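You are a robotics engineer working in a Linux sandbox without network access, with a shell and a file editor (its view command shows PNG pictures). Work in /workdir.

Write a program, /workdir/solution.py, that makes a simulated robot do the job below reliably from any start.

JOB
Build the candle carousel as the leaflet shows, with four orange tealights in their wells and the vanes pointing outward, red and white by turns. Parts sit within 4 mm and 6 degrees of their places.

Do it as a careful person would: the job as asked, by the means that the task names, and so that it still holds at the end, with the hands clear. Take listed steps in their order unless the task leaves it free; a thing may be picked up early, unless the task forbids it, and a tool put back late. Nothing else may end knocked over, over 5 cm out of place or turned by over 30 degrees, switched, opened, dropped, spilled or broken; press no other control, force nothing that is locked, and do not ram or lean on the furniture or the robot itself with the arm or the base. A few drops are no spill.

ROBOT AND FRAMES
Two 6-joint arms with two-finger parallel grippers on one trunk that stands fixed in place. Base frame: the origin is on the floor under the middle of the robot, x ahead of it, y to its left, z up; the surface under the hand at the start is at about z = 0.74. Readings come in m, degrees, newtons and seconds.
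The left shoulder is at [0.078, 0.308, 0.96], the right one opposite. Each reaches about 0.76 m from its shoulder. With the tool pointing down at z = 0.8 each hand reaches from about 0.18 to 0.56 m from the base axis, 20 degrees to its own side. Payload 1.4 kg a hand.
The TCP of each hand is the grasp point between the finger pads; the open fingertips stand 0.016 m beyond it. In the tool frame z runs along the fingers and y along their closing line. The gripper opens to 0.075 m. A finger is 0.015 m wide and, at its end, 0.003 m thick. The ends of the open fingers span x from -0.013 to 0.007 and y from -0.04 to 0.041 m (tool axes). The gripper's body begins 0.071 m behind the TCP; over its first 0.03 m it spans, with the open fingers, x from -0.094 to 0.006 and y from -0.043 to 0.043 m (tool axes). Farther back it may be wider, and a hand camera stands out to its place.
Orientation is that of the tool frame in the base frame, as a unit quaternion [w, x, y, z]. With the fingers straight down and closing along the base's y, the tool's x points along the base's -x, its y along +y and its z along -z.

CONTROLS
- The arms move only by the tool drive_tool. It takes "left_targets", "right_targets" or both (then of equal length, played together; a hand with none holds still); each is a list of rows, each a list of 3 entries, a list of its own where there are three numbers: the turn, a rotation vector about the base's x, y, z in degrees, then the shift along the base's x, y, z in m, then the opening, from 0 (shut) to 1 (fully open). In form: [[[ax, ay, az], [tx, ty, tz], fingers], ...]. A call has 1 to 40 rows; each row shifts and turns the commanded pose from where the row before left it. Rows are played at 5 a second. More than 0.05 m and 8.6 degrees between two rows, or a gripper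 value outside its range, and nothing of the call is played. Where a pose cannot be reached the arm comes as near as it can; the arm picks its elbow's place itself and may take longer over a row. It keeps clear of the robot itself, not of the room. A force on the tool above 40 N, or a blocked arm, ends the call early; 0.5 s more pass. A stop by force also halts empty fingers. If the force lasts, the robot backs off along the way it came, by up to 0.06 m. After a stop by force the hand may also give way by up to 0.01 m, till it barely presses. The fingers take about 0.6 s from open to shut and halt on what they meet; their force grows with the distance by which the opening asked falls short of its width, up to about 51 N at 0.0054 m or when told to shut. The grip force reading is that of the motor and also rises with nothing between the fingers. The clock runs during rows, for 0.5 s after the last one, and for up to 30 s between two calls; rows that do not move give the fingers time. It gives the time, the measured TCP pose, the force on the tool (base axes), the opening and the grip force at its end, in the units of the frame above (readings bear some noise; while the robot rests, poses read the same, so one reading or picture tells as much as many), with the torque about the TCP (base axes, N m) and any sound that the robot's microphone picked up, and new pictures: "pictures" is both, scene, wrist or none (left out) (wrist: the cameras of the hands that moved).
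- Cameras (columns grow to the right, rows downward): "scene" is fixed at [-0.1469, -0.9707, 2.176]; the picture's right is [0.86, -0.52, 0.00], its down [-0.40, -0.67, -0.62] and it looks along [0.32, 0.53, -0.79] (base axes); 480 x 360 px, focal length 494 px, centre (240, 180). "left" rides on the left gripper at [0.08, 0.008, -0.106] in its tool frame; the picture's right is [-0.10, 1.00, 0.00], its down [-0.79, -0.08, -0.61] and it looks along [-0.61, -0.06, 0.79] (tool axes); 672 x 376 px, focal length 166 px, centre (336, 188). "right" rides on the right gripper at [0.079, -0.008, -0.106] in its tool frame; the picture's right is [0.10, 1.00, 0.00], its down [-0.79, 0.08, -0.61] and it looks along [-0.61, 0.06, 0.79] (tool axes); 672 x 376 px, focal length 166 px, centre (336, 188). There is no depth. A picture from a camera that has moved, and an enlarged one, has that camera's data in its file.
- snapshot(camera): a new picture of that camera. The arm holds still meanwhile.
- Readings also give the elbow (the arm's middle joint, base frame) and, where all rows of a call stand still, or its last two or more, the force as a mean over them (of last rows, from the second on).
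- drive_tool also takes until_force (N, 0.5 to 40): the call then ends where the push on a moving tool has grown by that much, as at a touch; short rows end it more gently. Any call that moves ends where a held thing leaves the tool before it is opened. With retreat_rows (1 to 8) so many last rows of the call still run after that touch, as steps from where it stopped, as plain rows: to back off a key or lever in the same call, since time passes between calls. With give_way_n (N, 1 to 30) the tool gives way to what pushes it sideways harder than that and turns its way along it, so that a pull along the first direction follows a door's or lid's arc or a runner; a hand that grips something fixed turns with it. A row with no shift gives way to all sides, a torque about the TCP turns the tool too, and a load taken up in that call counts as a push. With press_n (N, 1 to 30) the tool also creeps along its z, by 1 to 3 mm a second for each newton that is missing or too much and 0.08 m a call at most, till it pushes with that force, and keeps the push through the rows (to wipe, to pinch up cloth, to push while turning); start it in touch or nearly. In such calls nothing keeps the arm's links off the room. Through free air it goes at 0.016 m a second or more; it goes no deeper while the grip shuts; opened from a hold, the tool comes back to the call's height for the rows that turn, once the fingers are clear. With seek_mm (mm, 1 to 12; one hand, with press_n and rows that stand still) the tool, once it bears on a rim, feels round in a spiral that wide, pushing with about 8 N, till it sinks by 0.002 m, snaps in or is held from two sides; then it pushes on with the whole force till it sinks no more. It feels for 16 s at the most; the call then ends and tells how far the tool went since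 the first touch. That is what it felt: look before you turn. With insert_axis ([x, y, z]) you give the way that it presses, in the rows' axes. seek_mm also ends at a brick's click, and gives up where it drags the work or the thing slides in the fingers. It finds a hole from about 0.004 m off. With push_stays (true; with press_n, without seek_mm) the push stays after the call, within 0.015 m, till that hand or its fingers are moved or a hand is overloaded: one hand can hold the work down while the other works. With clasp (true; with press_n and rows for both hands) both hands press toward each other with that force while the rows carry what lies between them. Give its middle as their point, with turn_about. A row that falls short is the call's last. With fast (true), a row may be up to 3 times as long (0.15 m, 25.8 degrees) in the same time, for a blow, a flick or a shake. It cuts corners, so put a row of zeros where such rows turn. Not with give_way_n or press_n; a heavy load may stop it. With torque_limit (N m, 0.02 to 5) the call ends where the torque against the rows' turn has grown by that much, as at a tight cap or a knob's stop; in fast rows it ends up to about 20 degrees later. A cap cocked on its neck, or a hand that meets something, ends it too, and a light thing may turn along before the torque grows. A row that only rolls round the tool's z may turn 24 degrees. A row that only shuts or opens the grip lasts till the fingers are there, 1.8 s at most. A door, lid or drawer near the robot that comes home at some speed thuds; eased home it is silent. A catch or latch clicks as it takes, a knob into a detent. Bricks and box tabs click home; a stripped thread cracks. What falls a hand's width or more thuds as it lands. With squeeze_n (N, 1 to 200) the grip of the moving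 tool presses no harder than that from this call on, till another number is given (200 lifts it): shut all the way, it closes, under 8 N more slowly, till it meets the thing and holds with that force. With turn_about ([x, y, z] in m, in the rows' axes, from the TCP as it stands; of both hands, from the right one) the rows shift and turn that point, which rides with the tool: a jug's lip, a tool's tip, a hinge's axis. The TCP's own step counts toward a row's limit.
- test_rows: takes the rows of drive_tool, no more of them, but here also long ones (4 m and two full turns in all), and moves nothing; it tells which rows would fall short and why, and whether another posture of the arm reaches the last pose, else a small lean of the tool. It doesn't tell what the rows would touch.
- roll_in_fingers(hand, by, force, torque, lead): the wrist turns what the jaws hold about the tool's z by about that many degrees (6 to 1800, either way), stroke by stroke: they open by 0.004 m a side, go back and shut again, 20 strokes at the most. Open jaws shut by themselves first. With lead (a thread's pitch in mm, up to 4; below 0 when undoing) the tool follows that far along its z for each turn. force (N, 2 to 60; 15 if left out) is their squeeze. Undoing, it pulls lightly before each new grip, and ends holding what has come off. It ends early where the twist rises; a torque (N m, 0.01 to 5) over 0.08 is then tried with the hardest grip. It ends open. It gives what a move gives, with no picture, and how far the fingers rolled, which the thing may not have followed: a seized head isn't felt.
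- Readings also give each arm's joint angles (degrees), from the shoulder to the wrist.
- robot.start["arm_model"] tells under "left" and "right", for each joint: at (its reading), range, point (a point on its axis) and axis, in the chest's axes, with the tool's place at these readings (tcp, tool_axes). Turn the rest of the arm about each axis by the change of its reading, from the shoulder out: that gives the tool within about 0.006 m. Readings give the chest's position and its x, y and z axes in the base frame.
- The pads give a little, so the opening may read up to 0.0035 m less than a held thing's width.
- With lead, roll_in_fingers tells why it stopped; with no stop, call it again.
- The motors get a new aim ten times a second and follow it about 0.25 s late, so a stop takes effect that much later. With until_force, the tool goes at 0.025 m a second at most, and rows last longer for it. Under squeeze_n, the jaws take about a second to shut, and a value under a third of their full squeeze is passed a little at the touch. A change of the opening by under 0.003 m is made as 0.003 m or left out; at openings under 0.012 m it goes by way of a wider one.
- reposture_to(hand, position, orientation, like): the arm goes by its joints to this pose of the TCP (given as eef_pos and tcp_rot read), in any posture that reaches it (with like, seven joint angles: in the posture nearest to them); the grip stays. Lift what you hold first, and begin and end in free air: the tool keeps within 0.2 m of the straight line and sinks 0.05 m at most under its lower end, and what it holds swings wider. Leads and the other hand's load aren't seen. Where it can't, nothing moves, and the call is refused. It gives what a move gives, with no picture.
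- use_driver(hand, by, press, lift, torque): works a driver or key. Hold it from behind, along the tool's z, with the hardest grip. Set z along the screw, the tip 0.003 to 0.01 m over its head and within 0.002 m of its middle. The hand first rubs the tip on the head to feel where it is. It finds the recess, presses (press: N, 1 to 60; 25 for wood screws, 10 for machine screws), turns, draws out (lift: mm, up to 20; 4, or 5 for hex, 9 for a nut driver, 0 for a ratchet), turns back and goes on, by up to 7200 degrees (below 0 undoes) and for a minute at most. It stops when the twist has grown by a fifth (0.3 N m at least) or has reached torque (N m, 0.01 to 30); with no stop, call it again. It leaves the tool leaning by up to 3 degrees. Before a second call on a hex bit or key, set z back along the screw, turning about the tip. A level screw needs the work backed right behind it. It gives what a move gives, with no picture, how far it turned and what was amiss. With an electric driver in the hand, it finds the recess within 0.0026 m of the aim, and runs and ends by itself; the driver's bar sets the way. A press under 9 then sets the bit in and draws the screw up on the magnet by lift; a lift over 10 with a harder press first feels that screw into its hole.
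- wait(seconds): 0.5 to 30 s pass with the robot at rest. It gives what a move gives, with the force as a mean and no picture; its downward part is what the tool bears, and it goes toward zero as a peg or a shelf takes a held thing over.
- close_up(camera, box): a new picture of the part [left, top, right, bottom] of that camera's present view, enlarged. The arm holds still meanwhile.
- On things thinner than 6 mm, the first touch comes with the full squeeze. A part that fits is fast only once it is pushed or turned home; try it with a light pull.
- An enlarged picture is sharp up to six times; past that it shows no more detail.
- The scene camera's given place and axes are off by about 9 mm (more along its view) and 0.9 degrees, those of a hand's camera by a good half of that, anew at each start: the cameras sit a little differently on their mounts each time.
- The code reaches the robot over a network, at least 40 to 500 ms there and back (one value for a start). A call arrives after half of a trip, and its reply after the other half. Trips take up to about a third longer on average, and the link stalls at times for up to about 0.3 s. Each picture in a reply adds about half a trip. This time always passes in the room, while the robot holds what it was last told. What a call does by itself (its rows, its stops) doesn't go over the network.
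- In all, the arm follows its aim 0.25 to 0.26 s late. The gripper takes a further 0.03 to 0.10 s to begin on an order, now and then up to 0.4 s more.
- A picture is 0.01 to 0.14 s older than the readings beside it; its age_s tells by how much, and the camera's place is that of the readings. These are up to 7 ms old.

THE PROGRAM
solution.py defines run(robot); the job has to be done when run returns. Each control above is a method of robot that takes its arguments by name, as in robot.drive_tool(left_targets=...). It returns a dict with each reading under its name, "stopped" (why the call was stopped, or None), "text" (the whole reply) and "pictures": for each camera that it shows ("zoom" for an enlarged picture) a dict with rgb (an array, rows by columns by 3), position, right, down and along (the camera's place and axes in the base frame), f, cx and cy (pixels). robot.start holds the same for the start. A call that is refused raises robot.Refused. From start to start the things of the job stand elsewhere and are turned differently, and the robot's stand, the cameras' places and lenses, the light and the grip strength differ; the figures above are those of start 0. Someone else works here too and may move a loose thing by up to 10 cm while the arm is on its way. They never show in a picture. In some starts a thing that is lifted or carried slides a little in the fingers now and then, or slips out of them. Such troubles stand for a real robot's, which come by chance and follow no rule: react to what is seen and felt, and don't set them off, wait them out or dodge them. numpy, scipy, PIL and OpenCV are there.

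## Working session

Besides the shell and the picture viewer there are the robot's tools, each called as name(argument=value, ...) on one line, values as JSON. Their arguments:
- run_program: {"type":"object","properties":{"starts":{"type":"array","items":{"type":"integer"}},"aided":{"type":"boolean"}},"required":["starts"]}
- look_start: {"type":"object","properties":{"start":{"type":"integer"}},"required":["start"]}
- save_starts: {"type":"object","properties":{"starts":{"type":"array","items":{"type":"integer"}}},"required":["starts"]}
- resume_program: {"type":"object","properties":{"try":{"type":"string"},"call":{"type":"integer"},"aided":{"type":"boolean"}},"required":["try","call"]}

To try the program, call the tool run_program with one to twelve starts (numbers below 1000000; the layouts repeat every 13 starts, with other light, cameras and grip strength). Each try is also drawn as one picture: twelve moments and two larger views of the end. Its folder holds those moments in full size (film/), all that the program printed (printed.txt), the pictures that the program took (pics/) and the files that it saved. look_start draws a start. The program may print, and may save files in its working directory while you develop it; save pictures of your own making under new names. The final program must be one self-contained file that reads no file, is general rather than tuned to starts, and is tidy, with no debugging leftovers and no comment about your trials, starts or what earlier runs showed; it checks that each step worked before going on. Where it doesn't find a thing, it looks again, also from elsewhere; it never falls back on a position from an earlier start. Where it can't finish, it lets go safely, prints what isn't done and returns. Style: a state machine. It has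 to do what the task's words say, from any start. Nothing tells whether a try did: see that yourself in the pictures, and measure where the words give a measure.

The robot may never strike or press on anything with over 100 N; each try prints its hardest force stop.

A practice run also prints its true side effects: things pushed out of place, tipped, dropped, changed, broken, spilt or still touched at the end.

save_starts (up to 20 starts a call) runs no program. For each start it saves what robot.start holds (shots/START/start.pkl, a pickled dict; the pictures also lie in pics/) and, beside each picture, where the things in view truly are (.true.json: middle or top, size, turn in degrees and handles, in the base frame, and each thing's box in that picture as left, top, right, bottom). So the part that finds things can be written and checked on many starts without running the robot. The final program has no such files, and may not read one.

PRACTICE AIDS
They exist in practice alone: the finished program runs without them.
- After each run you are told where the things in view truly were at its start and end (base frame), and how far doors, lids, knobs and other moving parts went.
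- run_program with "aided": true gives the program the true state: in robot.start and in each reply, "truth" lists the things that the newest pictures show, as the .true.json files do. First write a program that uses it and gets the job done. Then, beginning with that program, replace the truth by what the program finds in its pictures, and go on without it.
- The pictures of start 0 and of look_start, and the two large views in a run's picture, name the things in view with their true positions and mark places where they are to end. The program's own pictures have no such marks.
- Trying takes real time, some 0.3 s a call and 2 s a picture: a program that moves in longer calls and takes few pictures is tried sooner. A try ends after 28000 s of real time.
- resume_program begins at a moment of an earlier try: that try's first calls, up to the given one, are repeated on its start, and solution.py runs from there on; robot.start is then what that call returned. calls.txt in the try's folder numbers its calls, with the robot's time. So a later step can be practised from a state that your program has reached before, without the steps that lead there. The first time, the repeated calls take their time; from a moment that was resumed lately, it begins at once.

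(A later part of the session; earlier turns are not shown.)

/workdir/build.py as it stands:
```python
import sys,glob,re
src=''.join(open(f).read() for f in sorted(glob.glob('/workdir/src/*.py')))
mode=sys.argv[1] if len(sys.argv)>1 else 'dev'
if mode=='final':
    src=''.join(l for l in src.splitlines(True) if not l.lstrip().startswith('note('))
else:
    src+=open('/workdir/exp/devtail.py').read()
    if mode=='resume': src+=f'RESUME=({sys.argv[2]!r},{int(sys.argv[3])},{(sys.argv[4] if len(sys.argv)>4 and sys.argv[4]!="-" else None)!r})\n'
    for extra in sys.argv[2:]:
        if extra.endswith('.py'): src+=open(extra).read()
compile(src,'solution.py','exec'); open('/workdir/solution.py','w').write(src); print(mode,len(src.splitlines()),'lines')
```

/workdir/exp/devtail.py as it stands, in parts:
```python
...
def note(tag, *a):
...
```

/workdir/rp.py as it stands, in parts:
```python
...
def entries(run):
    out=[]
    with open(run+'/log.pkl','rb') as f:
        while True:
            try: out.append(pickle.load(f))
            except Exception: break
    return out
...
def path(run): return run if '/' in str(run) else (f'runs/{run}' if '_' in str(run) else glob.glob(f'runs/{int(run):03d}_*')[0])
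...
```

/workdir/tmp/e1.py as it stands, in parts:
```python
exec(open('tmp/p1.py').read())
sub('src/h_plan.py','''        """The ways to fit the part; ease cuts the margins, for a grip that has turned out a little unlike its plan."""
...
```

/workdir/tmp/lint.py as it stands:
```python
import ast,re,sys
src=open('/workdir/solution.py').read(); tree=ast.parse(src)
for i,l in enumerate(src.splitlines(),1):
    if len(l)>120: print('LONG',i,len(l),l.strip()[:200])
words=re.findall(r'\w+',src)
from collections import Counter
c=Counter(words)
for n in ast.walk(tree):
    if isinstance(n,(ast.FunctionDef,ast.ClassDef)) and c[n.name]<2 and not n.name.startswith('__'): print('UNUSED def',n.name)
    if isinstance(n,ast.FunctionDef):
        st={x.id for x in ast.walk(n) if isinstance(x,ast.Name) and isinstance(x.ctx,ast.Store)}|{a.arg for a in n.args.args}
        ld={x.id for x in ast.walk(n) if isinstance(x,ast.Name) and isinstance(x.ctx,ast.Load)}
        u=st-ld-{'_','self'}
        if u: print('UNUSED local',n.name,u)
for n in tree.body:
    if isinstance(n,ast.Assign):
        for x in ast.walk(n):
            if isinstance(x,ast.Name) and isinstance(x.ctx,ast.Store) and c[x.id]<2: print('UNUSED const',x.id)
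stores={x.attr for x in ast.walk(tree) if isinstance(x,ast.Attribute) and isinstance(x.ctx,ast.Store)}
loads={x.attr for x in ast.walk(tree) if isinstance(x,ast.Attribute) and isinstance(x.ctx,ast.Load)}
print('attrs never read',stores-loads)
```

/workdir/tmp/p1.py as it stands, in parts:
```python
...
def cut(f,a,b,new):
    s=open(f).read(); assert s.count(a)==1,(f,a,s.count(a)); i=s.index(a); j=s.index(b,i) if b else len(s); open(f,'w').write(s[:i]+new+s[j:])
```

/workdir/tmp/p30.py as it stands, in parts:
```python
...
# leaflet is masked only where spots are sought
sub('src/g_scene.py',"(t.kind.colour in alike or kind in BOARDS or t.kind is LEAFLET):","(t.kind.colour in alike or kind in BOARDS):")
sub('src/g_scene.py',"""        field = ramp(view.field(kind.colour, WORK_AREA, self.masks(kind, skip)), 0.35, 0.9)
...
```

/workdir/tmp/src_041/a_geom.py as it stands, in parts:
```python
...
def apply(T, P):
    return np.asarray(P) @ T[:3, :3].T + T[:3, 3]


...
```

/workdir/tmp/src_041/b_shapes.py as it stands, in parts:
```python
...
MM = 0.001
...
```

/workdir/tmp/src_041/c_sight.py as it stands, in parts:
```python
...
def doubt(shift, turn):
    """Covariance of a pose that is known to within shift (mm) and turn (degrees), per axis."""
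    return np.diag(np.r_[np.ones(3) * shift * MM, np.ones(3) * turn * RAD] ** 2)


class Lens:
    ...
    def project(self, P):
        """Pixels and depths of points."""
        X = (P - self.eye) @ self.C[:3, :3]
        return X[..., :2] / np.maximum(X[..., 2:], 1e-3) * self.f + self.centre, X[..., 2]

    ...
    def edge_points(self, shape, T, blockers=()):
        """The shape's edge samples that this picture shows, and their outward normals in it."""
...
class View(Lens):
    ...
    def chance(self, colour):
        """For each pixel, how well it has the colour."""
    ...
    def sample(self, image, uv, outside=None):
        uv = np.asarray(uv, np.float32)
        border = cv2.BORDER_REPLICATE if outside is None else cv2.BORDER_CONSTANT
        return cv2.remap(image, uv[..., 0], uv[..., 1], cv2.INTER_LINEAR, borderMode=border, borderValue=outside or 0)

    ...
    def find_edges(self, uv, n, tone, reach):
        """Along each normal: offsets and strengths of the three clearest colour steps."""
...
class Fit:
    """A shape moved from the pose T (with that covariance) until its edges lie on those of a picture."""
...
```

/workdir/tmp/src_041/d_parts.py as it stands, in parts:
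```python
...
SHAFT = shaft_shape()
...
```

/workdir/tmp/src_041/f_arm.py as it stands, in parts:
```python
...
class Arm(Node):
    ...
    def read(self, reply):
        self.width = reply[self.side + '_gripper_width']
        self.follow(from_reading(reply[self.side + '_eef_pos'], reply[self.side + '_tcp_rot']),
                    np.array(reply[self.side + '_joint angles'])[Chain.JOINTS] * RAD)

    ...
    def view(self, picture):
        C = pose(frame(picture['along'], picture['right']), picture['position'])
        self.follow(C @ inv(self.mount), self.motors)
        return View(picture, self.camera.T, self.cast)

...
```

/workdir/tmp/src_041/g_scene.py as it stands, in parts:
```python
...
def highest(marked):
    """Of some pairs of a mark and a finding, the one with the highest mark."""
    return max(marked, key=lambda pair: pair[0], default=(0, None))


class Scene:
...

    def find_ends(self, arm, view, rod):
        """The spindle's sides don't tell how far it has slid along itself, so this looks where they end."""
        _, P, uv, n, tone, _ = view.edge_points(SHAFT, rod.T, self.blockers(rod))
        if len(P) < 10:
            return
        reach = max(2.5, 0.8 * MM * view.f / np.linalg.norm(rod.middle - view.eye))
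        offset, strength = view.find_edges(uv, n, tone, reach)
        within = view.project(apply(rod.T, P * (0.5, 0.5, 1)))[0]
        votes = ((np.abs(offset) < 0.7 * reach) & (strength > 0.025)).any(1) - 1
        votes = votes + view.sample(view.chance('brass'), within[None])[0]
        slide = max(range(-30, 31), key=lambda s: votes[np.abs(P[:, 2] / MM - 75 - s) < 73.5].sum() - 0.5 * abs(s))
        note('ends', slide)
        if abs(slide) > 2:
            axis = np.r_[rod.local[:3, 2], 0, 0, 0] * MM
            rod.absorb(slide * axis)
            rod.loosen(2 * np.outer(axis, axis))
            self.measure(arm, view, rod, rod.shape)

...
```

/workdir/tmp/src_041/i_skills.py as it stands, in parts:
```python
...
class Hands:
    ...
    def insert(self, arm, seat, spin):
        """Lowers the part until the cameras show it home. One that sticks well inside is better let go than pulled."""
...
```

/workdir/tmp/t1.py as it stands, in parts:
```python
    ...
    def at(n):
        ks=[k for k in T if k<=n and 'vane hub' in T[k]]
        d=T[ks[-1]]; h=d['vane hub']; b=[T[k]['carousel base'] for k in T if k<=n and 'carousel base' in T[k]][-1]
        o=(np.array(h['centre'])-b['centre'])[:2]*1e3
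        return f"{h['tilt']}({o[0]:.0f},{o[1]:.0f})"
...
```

```bash
cd /workdir && cat > tmp/e2.py <<'EOF'
exec(open('tmp/p1.py').read())
cut('src/g_scene.py','    def find_ends(self, arm, view, rod):','        note(\'ends\', slide)','''    def find_ends(self, arm, view, rod):
        """The spindle's sides don't tell how far it has slid along itself, so this looks where they end.
        That it has slid upward takes more proof."""
        blockers = self.blockers(rod)
        T = Fit(view, rod.shape, rod.T, doubt(1, 2), blockers).T
        _, P, uv, n, tone, _ = view.edge_points(SHAFT, T, blockers)
        if len(P) < 10:
            return
        reach = max(2.5, 0.8 * MM * view.f / np.linalg.norm(rod.middle - view.eye))
        offset, strength = view.find_edges(uv, n, tone, reach)
        within = view.project(apply(T, P * (0.5, 0.5, 1)))[0]
        votes = ((np.abs(offset) < 0.7 * reach) & (strength > 0.025)).any(1) - 1
        votes = votes + view.sample(view.chance('brass'), within[None])[0]
        _, slide = highest((votes[np.abs(P[:, 2] / MM - 75 - s) < 73.5].sum() - max(abs(s) / 2, s * T[2, 2]), s)
                           for s in range(-30, 31))
''')
EOF
./py tmp/e2.py; W=230 ./nt.sh 041_start4060 678 712 "steer|nudge" | head -60;  W=230 ./nt.sh 041_start4060 815 842 "steer|nudge" | head -60
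```

```text
682 move left [0.87 -8.49 15.54 -29.24 32.51 87.29] [-0.04 0.26 -0.35 0.33 -0.16 -0.2]
683 move left [0.51 -4.07 -0.82 4.98 0.21 0.46] [0.08 -0.34 0.31 -0.16 0.11 0.25]
684 move left [-1.61 -12.3 0.18 4.73 6.65 -37.68] [0.1 0.11 0.01 0.37 -0.02 0.17]
685 measure left hub ok sup 0.96 shown 1.51 r 0.27 [4.81 -0.38 -2.25 -2.74 2.99 0.23]
685 rotor [1.52 -2.37 -1.3 -1.58 -1.36 -2.19]
685 state PICK white vane  real 1274 cpu 79
687 move left [22.13 49.2 -21.5 -25.51 -52.78 20.01] [-0.19 0.28 0.04 -0.1 0.99 -0.53]
688 measure left white vane NO sup 0.47 shown 0.33 r 0.20 [0.04 0.6 -3.44 -0.11 -0.03 0.01]
688 track white vane 0.55 0.55 [-0.29 4.68 -3.13 0.48 -3.68 -0.92]
688 setback the white vane is not where it was
688 state RECOVER white vane  real 1281 cpu 80
692 move right [60.79 41.98 -27.77 -57.99 -8.16 -74.27] [-0.1 0.27 -0.22 0.01 -0.17 0.02]
693 measure right hub ok sup 0.95 shown 1.48 r 0.22 [-3.3 4.19 -2. -0.13 0.14 0.16]
693 rotor [1.79 -1.82 -1.31 -1.33 -1.28 -2.15]
693 state CHOOSE white vane  real 1290 cpu 82
693 state LOCATE white vane  real 1290 cpu 82
693 setback no free way for the left arm
693 state RECOVER white vane  real 1299 cpu 91
696 move right [-60.71 -41.82 28.17 57.97 8.33 74.33] [-0.07 0.01 -0.12 0.22 -0.13 -0.16]
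697 move left [-39.26 -33.1 26.79 19.14 47.57 -7.55] [0.01 -0.01 -0.08 -0.64 -0.04 0.03]
698 measure left base ok sup 0.97 shown 6.45 r 0.31 [-1.15 -0.69 -0.1 0.06 0.1 -0.18]
699 move left [24.22 -7.87 -8.3 13.6 -3.04 -8.87] [0.1 0.08 -0.27 0.11 0.16 -0.03]
700 measure left hub ok sup 0.96 shown 1.45 r 0.21 [4.55 0.31 -2.63 -0.43 3.21 0.1]
700 rotor [1.47 -2.1 -1.24 -1.44 -1.18 -2.12]
700 state CHOOSE white vane  real 1328 cpu 94
700 state LOCATE white vane  real 1328 cpu 94
701 move left [-45.33 -34.57 29.17 17.13 -5.73 24.3] [0.11 0.07 -0.16 0.04 0.15 0.03]
702 move right [34.21 54.13 -26.81 -50.07 -0.3 10.73] [0.08 0.06 -0.03 -0.27 -0.33 0.18]
703 inspect white vane 0 0.9
703 measure right white vane ok sup 0.98 shown 1.17 r 0.18 [-0.11 0.02 0.15 0.08 -0.09 0.06]
704 move right [-8.15 -0.03 -0.37 4.71 -3.94 -49.04] [-0.1 0.11 -0.24 0.25 -0.13 -0.06]
705 measure right white vane ok sup 1.00 shown 1.10 r 0.19 [-0.47 1.53 -0.1 -0.3 0.25 -0.04]
705 inspect white vane 0.93 0.92
705 settle -2.6
705 things 
 white vane [543.51 -198.63 766.08] z[-0.01 -0.04 1.] yaw -90 true[544. -199. 765.] d[-0.49 0.37 1.08] yaw -90.0 tilt 2
706 measure right vane board ok sup 1.00 shown 4.57 r 0.23 [-1. -1.09 0.04 -0.04 0.01 -0.02]
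706 state PLAN white vane  real 1344 cpu 97
706 plan white vane 2 5.94 60
706 state TURN_ROTOR white vane  real 1347 cpu 100
706 fork left 60 60
707 move right [-25.88 -54.19 27.46 45.18 4.89 38.26] [0.13 0.17 0.15 -0.1 0.16 0.13]
709 move left [36.24 41.67 -31.51 -25.23 -6.55 -5.93] [0.07 0.1 0.27 -0.13 -0.17 0.11]
710 measure left hub ok sup 1.00 shown 1.35 r 0.16 [-0.44 0.04 -2.37 0.11 -0.14 -0.05]
711 move left [0.43 1.89 1.28 -3.7 0.41 0.11] [-0.15 0.07 -0.32 0.36 -0.3 0.03]
712 measure left hub ok sup 0.98 shown 1.37 r 0.14 [-0.02 -1.44 0.93 0.05 -0.26 -0.11]
815 measure left hub ok sup 1.00 shown 0.23 r 0.18 [1.4 0.09 -0.54 -0.15 -0.06 -0.03]
815 measure left white vane ok sup 0.99 shown 0.78 r 0.12 [-0.35 0.04 0.13 -0.03 -0.01 0.13]
815 pushed left tip [-2.12 -0.48 -12.69] tilt [-0.48 1.56 -0.04] sd [0.35 0.3 0.2 0.28 0.27 0.42] q [32.75 17.28 102.42 32.38 117.65 41.74]  true[425. 109. 916.] d[-1.97 2.84 -0.42] yaw -165.0 tilt 5
817 move left [2.58 -4.09 -1.29 6.65 1.2 2.59] [-0.08 -0.09 0.25 -0.42 0.16 0.13]
817 state CHECK white vane clock 1597.1 real 1613 cpu 106
818 measure left white vane NO sup 0.52 shown 1.01 r 0.15 [-1.65 -1.51 -3.82 -4.62 -1.64 2.09]
818 track white vane 1.04 0.93 [-10.57 -2.44 -1.67 3.83 -9.28 0.54]
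818 measure left hub ok sup 0.98 shown 0.90 r 0.21 [-0.8 -0.58 -0.83 1.26 -2.42 -0.08]
819 measure right white vane ok sup 0.76 shown 0.46 r 0.16 [-0.16 -0.22 -0.25 0.1 0.09 0.03]
819 measure right hub NO sup 0.38 shown 1.23 r 0.19 [0.27 -0.07 0.04 0.06 -0.02 0.08]
819 track hub 1.04 0.92 [-4.69 0.44 0.22 0.32 -0.12 -0.4]
819 surprise 38
819 seated white vane [1.05 3.12] [0.49 0.3 0.91 0.96 -2.91 0.6] true[414. 105. 908.] d[-0.14 4.7 -1.48] yaw -165.0 tilt 5
819 state CHOOSE white vane  real 1616 cpu 107
819 plan white vane 0 6.32 -30
819 state LOCATE white vane  real 1623 cpu 114
820 move left [-49.86 -21.8 -0.08 40.43 -29.11 -44.83] [0.35 0.08 -0.45 0.29 0.09 0.17]
821 move right [-11.29 -24.89 51.67 -11.47 10.54 -2.7] [-0.25 -0.28 0.5 -0.27 0.07 -0.22]
822 inspect white vane 0 0.0
822 setback the white vane is not where it was
822 state RECOVER white vane  real 1635 cpu 115
825 move right [22.97 28.1 -72.19 40. -2.02 54.21] [0.01 -0.22 0.06 0.18 -0.01 0.01]
826 measure right hub ok sup 0.91 shown 1.41 r 0.23 [1.38 -3.87 -2.97 -0.04 -0.05 -0.28]
826 rotor [2.02 -2.95 -1.12 -1.5 -0.96 -2.55]
826 state CHOOSE white vane  real 1642 cpu 116
827 move right [-19.75 -27.54 40.53 16.13 -1.87 -31.08] [0.05 0.07 -0.59 0.42 -0.07 -0.02]
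828 measure right base ok sup 1.00 shown 0.20 r 0.46 [-0.5 1.58 0.95 0.17 0.01 0.1]
828 measure right leaflet ok sup 0.84 shown 0.73 r 0.65 [0.85 0.36 0.89 -0.08 -0.11 0.12]
828 measure right vane board ok sup 0.91 shown 5.95 r 0.37 [0.35 0.76 -0.77 0.18 0.02 -0.04]
828 measure right spindle board NO sup 0.00 shown 0.00 r 0.65 [0. 0. 0. 0. 0. 0.]
828 find racked white vane 0.0
828 find racked white vane 0.0
828 find racked white vane 0.0
828 find racked white vane 0.0
828 find racked white vane 0.22
828 find racked white vane 0.0
828 find racked white vane 0.0
828 find white vane 0.92 [0.31 -0.28 0.75]
828 state LOCATE red vane  real 1647 cpu 117
829 move right [-3.27 42.96 -34.11 -35.38 16.52 4.43] [-0.01 0.28 -0.31 -0.18 0.22 -0.01]
830 inspect red vane 0 0.92
830 measure right red vane ok sup 0.99 shown 1.34 r 0.17 [0.01 0. -0.02 -0.02 0.04 -0.02]
831 move right [-0.74 -1.08 2.66 -14.31 -27.95 -94.53] [0.03 -0.14 0.52 -0.43 0.27 0.27]
832 measure right red vane ok sup 0.99 shown 1.29 r 0.20 [-0.57 -0.05 -0.07 -0.14 0.1 0.]
832 inspect red vane 0.94 0.93
832 settle -0.3
832 things 
 red vane [610.16 -81.18 749.01] z[0.68 -0.31 0.67] yaw -109 true[612. -84. 749.] d[-1.84 2.82 0.01] yaw -109.0 tilt 48
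832 state PLAN red vane  real 1659 cpu 119
832 plan red vane 2 7.33 0
832 state PICK red vane  real 1667 cpu 126
833 move right [-32.38 -63.39 37.72 65.14 16.76 43.84] [0.05 -0.1 -0.09 -0.11 0.04 0.01]
834 setback no free way for the left arm
834 state RECOVER red vane clock 1658.0 real 1683 cpu 133
837 move left [58.05 36.05 -10.42 -32.7 2.22 30.66] [-0.25 0.01 0.52 -0.22 -0.25 -1.]
838 measure left base ok sup 0.96 shown 6.28 r 0.32 [-0.4 0.92 -0.8 0.02 0.07 0.07]
839 move left [-20.39 -14.21 2.91 2.56 7.48 59.47] [0.1 -0.22 0.1 0.36 -0.07 -0.11]
840 measure left hub ok sup 1.00 shown 1.09 r 0.22 [1.56 0.81 -1.82 0.19 -1.53 -0.03]
840 rotor [1.84 -2.93 -1.24 -1.5 -1.11 -2.59]
840 state CHOOSE red vane  real 1695 cpu 135
```

```bash
cd /workdir && cat > tmp/mv.py <<'EOF'
"""Things whose true place changed between two replies while no hand was near them."""
import sys; sys.path.insert(0,'/workdir')
from rp import *
for run in sys.argv[1:]:
    E=entries(path(run)); last={}; hands={}
    print('==',run)
    txt=open(path(run)+'/notes.txt').read().splitlines()
    states=[(int(l.split()[0]),' '.join(l.split()[2:5])) for l in txt if len(l.split())>2 and l.split()[1]=='state']
    for e in E:
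        n,name,args,r=e[:4]
        for s in('left','right'):
            if r.get(s+'_eef_pos') is not None: hands[s]=np.array(r[s+'_eef_pos'])
        for t in r.get('truth') or []:
            k=t['name']; c=np.array(t['centre'])
            if k in last:
                n0,c0,st0=last[k]; d=np.linalg.norm(c-c0)
                st=[s for m,s in states if m<n]; st=st[-1] if st else ''
                word=k.split()[-1] if 'vane' not in k or 'hub' in k else 'vane'
                key=[w for w in('tealight','spindle','tree','hub','finial','vane','board','base') if w in k]
                key='board' if 'board' in key else 'base' if 'base' in key else 'hub' if 'hub' in key else key[0] if key else k
                busy=st.split()[0] in('PICK','CARRY','FIT','PUT_ASIDE','RECOVER') and key in st if st else False
                onhub=key in('vane','hub','finial') and c[2]>0.87
                if d>0.006 and not busy and not onhub: print('  ',n0,n,k,(c0*1e3).round(),'->',(c*1e3).round(),round(d*1e3),'mm',st,'|',name,[a for a in args if 'targets' in a])
            last[k]=(n,c,None)
EOF
./py tmp/mv.py 041_start4060 041_start4099 041_start4085 041_start4086 2>&1 | cut -c1-200 | head -60
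```

```text
== 041_start4060
   0 0 orange tealight [370. 508. 756.] -> [322. 426. 754.] 95 mm  | start []
   0 0 orange tealight [322. 426. 754.] -> [487. 482. 756.] 174 mm  | start []
   0 0 orange tealight [487. 482. 756.] -> [410. 401. 756.] 112 mm  | start []
   0 0 red vane [365.   2. 753.] -> [ 464. -199.  765.] 224 mm  | start []
   0 0 white vane [464. -87. 765.] -> [ 380. -237.  752.] 172 mm  | start []
   0 0 red vane [ 464. -199.  765.] -> [612. -84. 749.] 188 mm  | start []
   0 0 white vane [ 380. -237.  752.] -> [ 544. -199.  765.] 169 mm  | start []
   0 1 orange tealight [410. 401. 756.] -> [370. 508. 756.] 114 mm GET_BEARINGS None clock | drive_tool ['right_targets']
   1 1 orange tealight [370. 508. 756.] -> [322. 426. 754.] 95 mm GET_BEARINGS None clock | drive_tool ['right_targets']
   1 1 orange tealight [322. 426. 754.] -> [487. 482. 756.] 174 mm GET_BEARINGS None clock | drive_tool ['right_targets']
   1 1 orange tealight [487. 482. 756.] -> [410. 401. 756.] 112 mm GET_BEARINGS None clock | drive_tool ['right_targets']
   0 1 red vane [612. -84. 749.] -> [365.   2. 753.] 262 mm GET_BEARINGS None clock | drive_tool ['right_targets']
   0 1 white vane [ 544. -199.  765.] -> [464. -87. 765.] 138 mm GET_BEARINGS None clock | drive_tool ['right_targets']
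   1 1 red vane [365.   2. 753.] -> [ 464. -199.  765.] 224 mm GET_BEARINGS None clock | drive_tool ['right_targets']
   1 1 white vane [464. -87. 765.] -> [ 380. -237.  752.] 172 mm GET_BEARINGS None clock | drive_tool ['right_targets']
   1 1 red vane [ 464. -199.  765.] -> [612. -84. 749.] 188 mm GET_BEARINGS None clock | drive_tool ['right_targets']
   1 1 white vane [ 380. -237.  752.] -> [ 544. -199.  765.] 169 mm GET_BEARINGS None clock | drive_tool ['right_targets']
   1 2 orange tealight [410. 401. 756.] -> [370. 508. 756.] 114 mm GET_BEARINGS None clock | drive_tool ['left_targets']
   2 2 orange tealight [370. 508. 756.] -> [322. 426. 754.] 95 mm GET_BEARINGS None clock | drive_tool ['left_targets']
   2 2 orange tealight [322. 426. 754.] -> [487. 482. 756.] 174 mm GET_BEARINGS None clock | drive_tool ['left_targets']
   2 2 orange tealight [487. 482. 756.] -> [410. 401. 756.] 112 mm GET_BEARINGS None clock | drive_tool ['left_targets']
   1 2 red vane [612. -84. 749.] -> [365.   2. 753.] 262 mm GET_BEARINGS None clock | drive_tool ['left_targets']
   1 2 white vane [ 544. -199.  765.] -> [464. -87. 765.] 138 mm GET_BEARINGS None clock | drive_tool ['left_targets']
   2 2 red vane [365.   2. 753.] -> [ 464. -199.  765.] 224 mm GET_BEARINGS None clock | drive_tool ['left_targets']
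   2 2 white vane [464. -87. 765.] -> [ 380. -237.  752.] 172 mm GET_BEARINGS None clock | drive_tool ['left_targets']
   2 2 red vane [ 464. -199.  765.] -> [612. -84. 749.] 188 mm GET_BEARINGS None clock | drive_tool ['left_targets']
   2 2 white vane [ 380. -237.  752.] -> [ 544. -199.  765.] 169 mm GET_BEARINGS None clock | drive_tool ['left_targets']
   2 3 orange tealight [410. 401. 756.] -> [370. 508. 756.] 114 mm GET_BEARINGS None clock | drive_tool ['left_targets']
   3 3 orange tealight [370. 508. 756.] -> [322. 426. 754.] 95 mm GET_BEARINGS None clock | drive_tool ['left_targets']
   3 3 orange tealight [322. 426. 754.] -> [487. 482. 756.] 174 mm GET_BEARINGS None clock | drive_tool ['left_targets']
   3 3 orange tealight [487. 482. 756.] -> [410. 401. 756.] 112 mm GET_BEARINGS None clock | drive_tool ['left_targets']
   2 3 red vane [612. -84. 749.] -> [365.   2. 753.] 262 mm GET_BEARINGS None clock | drive_tool ['left_targets']
   2 3 white vane [ 544. -199.  765.] -> [464. -87. 765.] 138 mm GET_BEARINGS None clock | drive_tool ['left_targets']
   3 3 red vane [365.   2. 753.] -> [ 464. -199.  765.] 224 mm GET_BEARINGS None clock | drive_tool ['left_targets']
   3 3 white vane [464. -87. 765.] -> [ 380. -237.  752.] 172 mm GET_BEARINGS None clock | drive_tool ['left_targets']
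   3 3 red vane [ 464. -199.  765.] -> [612. -84. 749.] 188 mm GET_BEARINGS None clock | drive_tool ['left_targets']
   3 3 white vane [ 380. -237.  752.] -> [ 544. -199.  765.] 169 mm GET_BEARINGS None clock | drive_tool ['left_targets']
   3 4 orange tealight [410. 401. 756.] -> [370. 508. 756.] 114 mm GET_BEARINGS None clock | snapshot []
   4 4 orange tealight [370. 508. 756.] -> [322. 426. 754.] 95 mm GET_BEARINGS None clock | snapshot []
   4 4 orange tealight [322. 426. 754.] -> [487. 482. 756.] 174 mm GET_BEARINGS None clock | snapshot []
   4 4 orange tealight [487. 482. 756.] -> [410. 401. 756.] 112 mm GET_BEARINGS None clock | snapshot []
   3 4 red vane [612. -84. 749.] -> [365.   2. 753.] 262 mm GET_BEARINGS None clock | snapshot []
   3 4 white vane [ 544. -199.  765.] -> [464. -87. 765.] 138 mm GET_BEARINGS None clock | snapshot []
   4 4 red vane [365.   2. 753.] -> [ 464. -199.  765.] 224 mm GET_BEARINGS None clock | snapshot []
   4 4 white vane [464. -87. 765.] -> [ 380. -237.  752.] 172 mm GET_BEARINGS None clock | snapshot []
   4 4 red vane [ 464. -199.  765.] -> [612. -84. 749.] 188 mm GET_BEARINGS None clock | snapshot []
   4 4 white vane [ 380. -237.  752.] -> [ 544. -199.  765.] 169 mm GET_BEARINGS None clock | snapshot []
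   4 5 orange tealight [410. 401. 756.] -> [370. 508. 756.] 114 mm GET_BEARINGS None clock | close_up []
   5 5 orange tealight [370. 508. 756.] -> [322. 426. 754.] 95 mm GET_BEARINGS None clock | close_up []
   5 5 orange tealight [322. 426. 754.] -> [487. 482. 756.] 174 mm GET_BEARINGS None clock | close_up []
   5 5 orange tealight [487. 482. 756.] -> [410. 401. 756.] 112 mm GET_BEARINGS None clock | close_up []
   4 5 red vane [612. -84. 749.] -> [365.   2. 753.] 262 mm GET_BEARINGS None clock | close_up []
   4 5 white vane [ 544. -199.  765.] -> [464. -87. 765.] 138 mm GET_BEARINGS None clock | close_up []
   5 5 red vane [365.   2. 753.] -> [ 464. -199.  765.] 224 mm GET_BEARINGS None clock | close_up []
   5 5 white vane [464. -87. 765.] -> [ 380. -237.  752.] 172 mm GET_BEARINGS None clock | close_up []
   5 5 red vane [ 464. -199.  765.] -> [612. -84. 749.] 188 mm GET_BEARINGS None clock | close_up []
   5 5 white vane [ 380. -237.  752.] -> [ 544. -199.  765.] 169 mm GET_BEARINGS None clock | close_up []
   5 6 orange tealight [410. 401. 756.] -> [370. 508. 756.] 114 mm GET_BEARINGS None clock | drive_tool ['left_targets']
   6 6 orange tealight [370. 508. 756.] -> [322. 426. 754.] 95 mm GET_BEARINGS None clock | drive_tool ['left_targets']
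```

```bash
cd /workdir && cat > tmp/mv.py <<'EOF'
"""New resting places on the table, and what the program was doing."""
import sys; sys.path.insert(0,'/workdir')
from rp import *
runs=[os.path.basename(d) for a in sys.argv[1:] for d in sorted(glob.glob(f'runs/{a}*')) if os.path.exists(d+'/log.pkl')]
for run in runs:
    E=entries(path(run)); known={}; hands={}; shown={}
    txt=open(path(run)+'/notes.txt').read().splitlines()
    states=[(int(l.split()[0]),' '.join(l.split()[2:5]).replace(' clock','').replace(' real','')) for l in txt if len(l.split())>2 and l.split()[1]=='state']
    out=[]
    for e in E:
        n,name,args,r=e[:4]
        for s in('left','right'):
            if r.get(s+'_eef_pos') is not None: hands[s]=np.array(r[s+'_eef_pos'])
        for t in r.get('truth') or []:
            k=t['name']; c=np.array(t['centre'])
            if t['foot_top_z'][0]>0.756 and c[2]>0.78: continue
            L=known.setdefault(k,[])
            d=min([np.linalg.norm(c-p) for p in L],default=9)
            if d>0.005:
                st=[s for m,s in states if m<n]; st=st[-1] if st else ''
                near=min(np.linalg.norm(c-h) for h in hands.values())
                own=st.split()[0] in('PICK','CARRY','FIT','CHECK') and (st.split()[1] in k.replace('vane hub','hub') and 'board' not in k) and near<0.09 if st else False
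                if n>60 and not own and d<1 and not ('tealight' in k and c[2]>0.765): out.append(f'   {n} {k} {(c*1e3).round()} d{round(d*1e3)} hand {round(near*1e3)} {st}')
                L.append(c)
    print('==',run); print('\n'.join(out[:7]),end='\n' if out else '',flush=True)
EOF
./py tmp/mv.py 039 040 041 2>&1 | cut -c1-160
```

```text
== 039_start4004
   153 orange tealight [535. 288. 756.] d56 hand 113 LOCATE tealight
== 039_start4007
   315 wooden tree [487. 393. 787.] d98 hand 148 LOCATE tree
   681 spindle [543.  82. 821.] d5 hand 120 FIT red vane
   751 white vane [ 584. -195.  778.] d14 hand 142 PICK red vane
   751 vane board [ 499. -141.  763.] d12 hand 125 PICK red vane
   755 white vane [ 577. -198.  765.] d13 hand 141 PICK red vane
   755 vane board [ 492. -145.  752.] d13 hand 124 PICK red vane
== 039_start4008
   483 white vane [ 541. -196.  771.] d7 hand 159 PICK white vane
   483 vane board [ 457. -141.  763.] d12 hand 90 PICK white vane
   487 white vane [ 540. -193.  765.] d7 hand 156 PICK white vane
   487 vane board [ 455. -140.  752.] d7 hand 86 PICK white vane
== 039_start4011
Traceback (most recent call last):
  File "/workdir/tmp/mv.py", line 16, in <module>
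    if t['foot_top_z'][0]>0.756 and c[2]>0.78: continue
       ~^^^^^^^^^^^^^^
KeyError: 'foot_top_z'
```

```bash
cd /workdir && sed -i "s/if t\['foot_top_z'\]\[0\]>0.756 and c\[2\]>0.78/if t.get('foot_top_z',[0.8])[0]>0.756 and c[2]>0.78/" tmp/mv.py && ./py tmp/mv.py 039 040 041 2>&1 | cut -c1-160
```

```text
== 039_start4004
   153 orange tealight [535. 288. 756.] d56 hand 113 LOCATE tealight
== 039_start4007
   315 wooden tree [487. 393. 787.] d98 hand 148 LOCATE tree
   681 spindle [543.  82. 821.] d5 hand 120 FIT red vane
   751 white vane [ 584. -195.  778.] d14 hand 142 PICK red vane
   751 vane board [ 499. -141.  763.] d12 hand 125 PICK red vane
   755 white vane [ 577. -198.  765.] d13 hand 141 PICK red vane
   755 vane board [ 492. -145.  752.] d13 hand 124 PICK red vane
== 039_start4008
   483 white vane [ 541. -196.  771.] d7 hand 159 PICK white vane
   483 vane board [ 457. -141.  763.] d12 hand 90 PICK white vane
   487 white vane [ 540. -193.  765.] d7 hand 156 PICK white vane
   487 vane board [ 455. -140.  752.] d7 hand 86 PICK white vane
== 039_start4011
== 039_start4012
   723 spindle [456. 101. 821.] d5 hand 121 FIT red vane
== 039_start4015
   68 orange tealight [493. 362. 756.] d59 hand 95 PICK tealight
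== 039_start4020
   61 orange tealight [479. 569. 747.] d64 hand 97 PICK tealight
   764 white vane [ 583. -195.  779.] d16 hand 138 PICK red vane
   764 vane board [ 498. -142.  764.] d14 hand 123 PICK red vane
   768 white vane [ 579. -197.  765.] d11 hand 137 PICK red vane
   768 vane board [ 494. -145.  752.] d12 hand 120 PICK red vane
   899 vane board [ 487. -147.  757.] d9 hand 123 PICK red vane
   903 vane board [ 487. -147.  752.] d5 hand 122 PICK red vane
== 039_start4021
   408 spindle [475. 121. 821.] d5 hand 88 FIT hub
   496 white vane [ 380. -232.  755.] d6 hand 198 PICK white vane
   496 white vane [ 544. -192.  772.] d10 hand 158 PICK white vane
   496 vane board [ 459. -138.  765.] d15 hand 89 PICK white vane
   498 white vane [ 544. -189.  765.] d8 hand 157 PICK white vane
   498 vane board [ 459. -136.  752.] d9 hand 95 PICK white vane
== 039_start4024
   318 spindle [539.   3. 821.] d5 hand 37 FIT tree
== 039_start4033
   727 white vane [ 586. -195.  777.] d13 hand 137 PICK red vane
   727 vane board [ 501. -141.  763.] d12 hand 122 PICK red vane
   733 vane board [ 499. -142.  773.] d10 hand 124 PICK red vane
   735 carousel base [552.  97. 753.] d19 hand 252 CARRY red vane
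   735 spindle [554.  98. 821.] d22 hand 190 CARRY red vane
   735 white vane [407.  -1. 789.] d135 hand 230 CARRY red vane
   735 vane board [449.  90. 802.] d239 hand 214 CARRY red vane
== 039_start4037
   757 spindle [541.   4. 821.] d5 hand 136 FIT red vane
== 039_start4050
== 040_start4005
== 040_start4006
== 040_start4009
   348 spindle [481.  10. 821.] d5 hand 46 FIT tree
== 040_start4010
   560 red vane [ 544. -172.  751.] d9 hand 133 PICK white vane
== 040_start4013
   333 wooden tree [585. 146. 758.] d32 hand 216 FIT tree
== 040_start4014
== 040_start4034
== 040_start4046
   323 spindle [542.  83. 821.] d5 hand 19 FIT tree
== 040_start4047
   459 spindle [476. 121. 821.] d5 hand 113 FIT red vane
== 040_start4059
== 040_start4063
== 040_start4072
== 041_start4060
   687 white vane [ 312. -285.  749.] d83 hand 136 PICK white vane
   806 spindle [479. 122. 821.] d6 hand 125 FIT white vane
== 041_start4073
   659 spindle [467. 117. 831.] d8 hand 107 FIT white vane
   662 spindle [426. 305. 758.] d199 hand 316 LOCATE white vane
   662 wooden tree [430. 262. 761.] d110 hand 321 LOCATE white vane
   745 white vane [ 464. -103.  773.] d18 hand 38 PUT_ASIDE white vane
   746 white vane [ 469. -102.  756.] d18 hand 52 PUT_ASIDE white vane
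   946 red vane [379.  -2. 782.] d32 hand 40 PUT_ASIDE red vane
   947 red vane [340.   7. 751.] d26 hand 71 PUT_ASIDE red vane
== 041_start4076
== 041_start4085
== 041_start4086
== 041_start4099
   321 carousel base [458.  77. 753.] d47 hand 116 FIT spindle
   321 red vane [362.  -9. 753.] d11 hand 209 FIT spindle
```

```bash
cd /workdir && ./py build.py final && ./py tmp/lint.py; wc -l solution.py; grep -n "note(\|Dev\b\|open(\|pickle\|truth" solution.py; ./py -c "
import importlib.util,time
t=time.time(); s=importlib.util.spec_from_file_location('s','solution.py'); m=importlib.util.module_from_spec(s); s.loader.exec_module(m); print('ok',round(time.time()-t,1))"; cp solution.py tmp/final_042.py; sed -n 1,40p solution.py
```

```text
final 2808 lines
UNUSED local planner {'_turn'}
attrs never read set()
2808 solution.py
ok 0.4
"""Builds the candle carousel with two arms, guided by the hand cameras."""
import contextlib
import functools
import heapq
import itertools
import math

import cv2
import numpy as np
from scipy import ndimage
from scipy.linalg import block_diag
from scipy.spatial import ConvexHull
from scipy.spatial.transform import Rotation

# ---------------------------------------------------------------- geometry

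EX, EY, EZ = np.eye(3)
RAD = math.pi / 180
RANDOM = np.random.default_rng(0)


def unit(v):
    v = np.asarray(v, float)
    return v / (np.linalg.norm(v, axis=-1, keepdims=True) + 1e-12)


def cross(a, b):
    return np.array([a[1] * b[2] - a[2] * b[1], a[2] * b[0] - a[0] * b[2], a[0] * b[1] - a[1] * b[0]])


def skew(v):
    return np.array([[0, -v[2], v[1]], [v[2], 0, -v[0]], [-v[1], v[0], 0]], float)


def rot(v):
    """Rotation matrix of a rotation vector (radians)."""
    return cv2.Rodrigues(np.asarray(v, float).reshape(3, 1))[0]


def rotvec(R):
```

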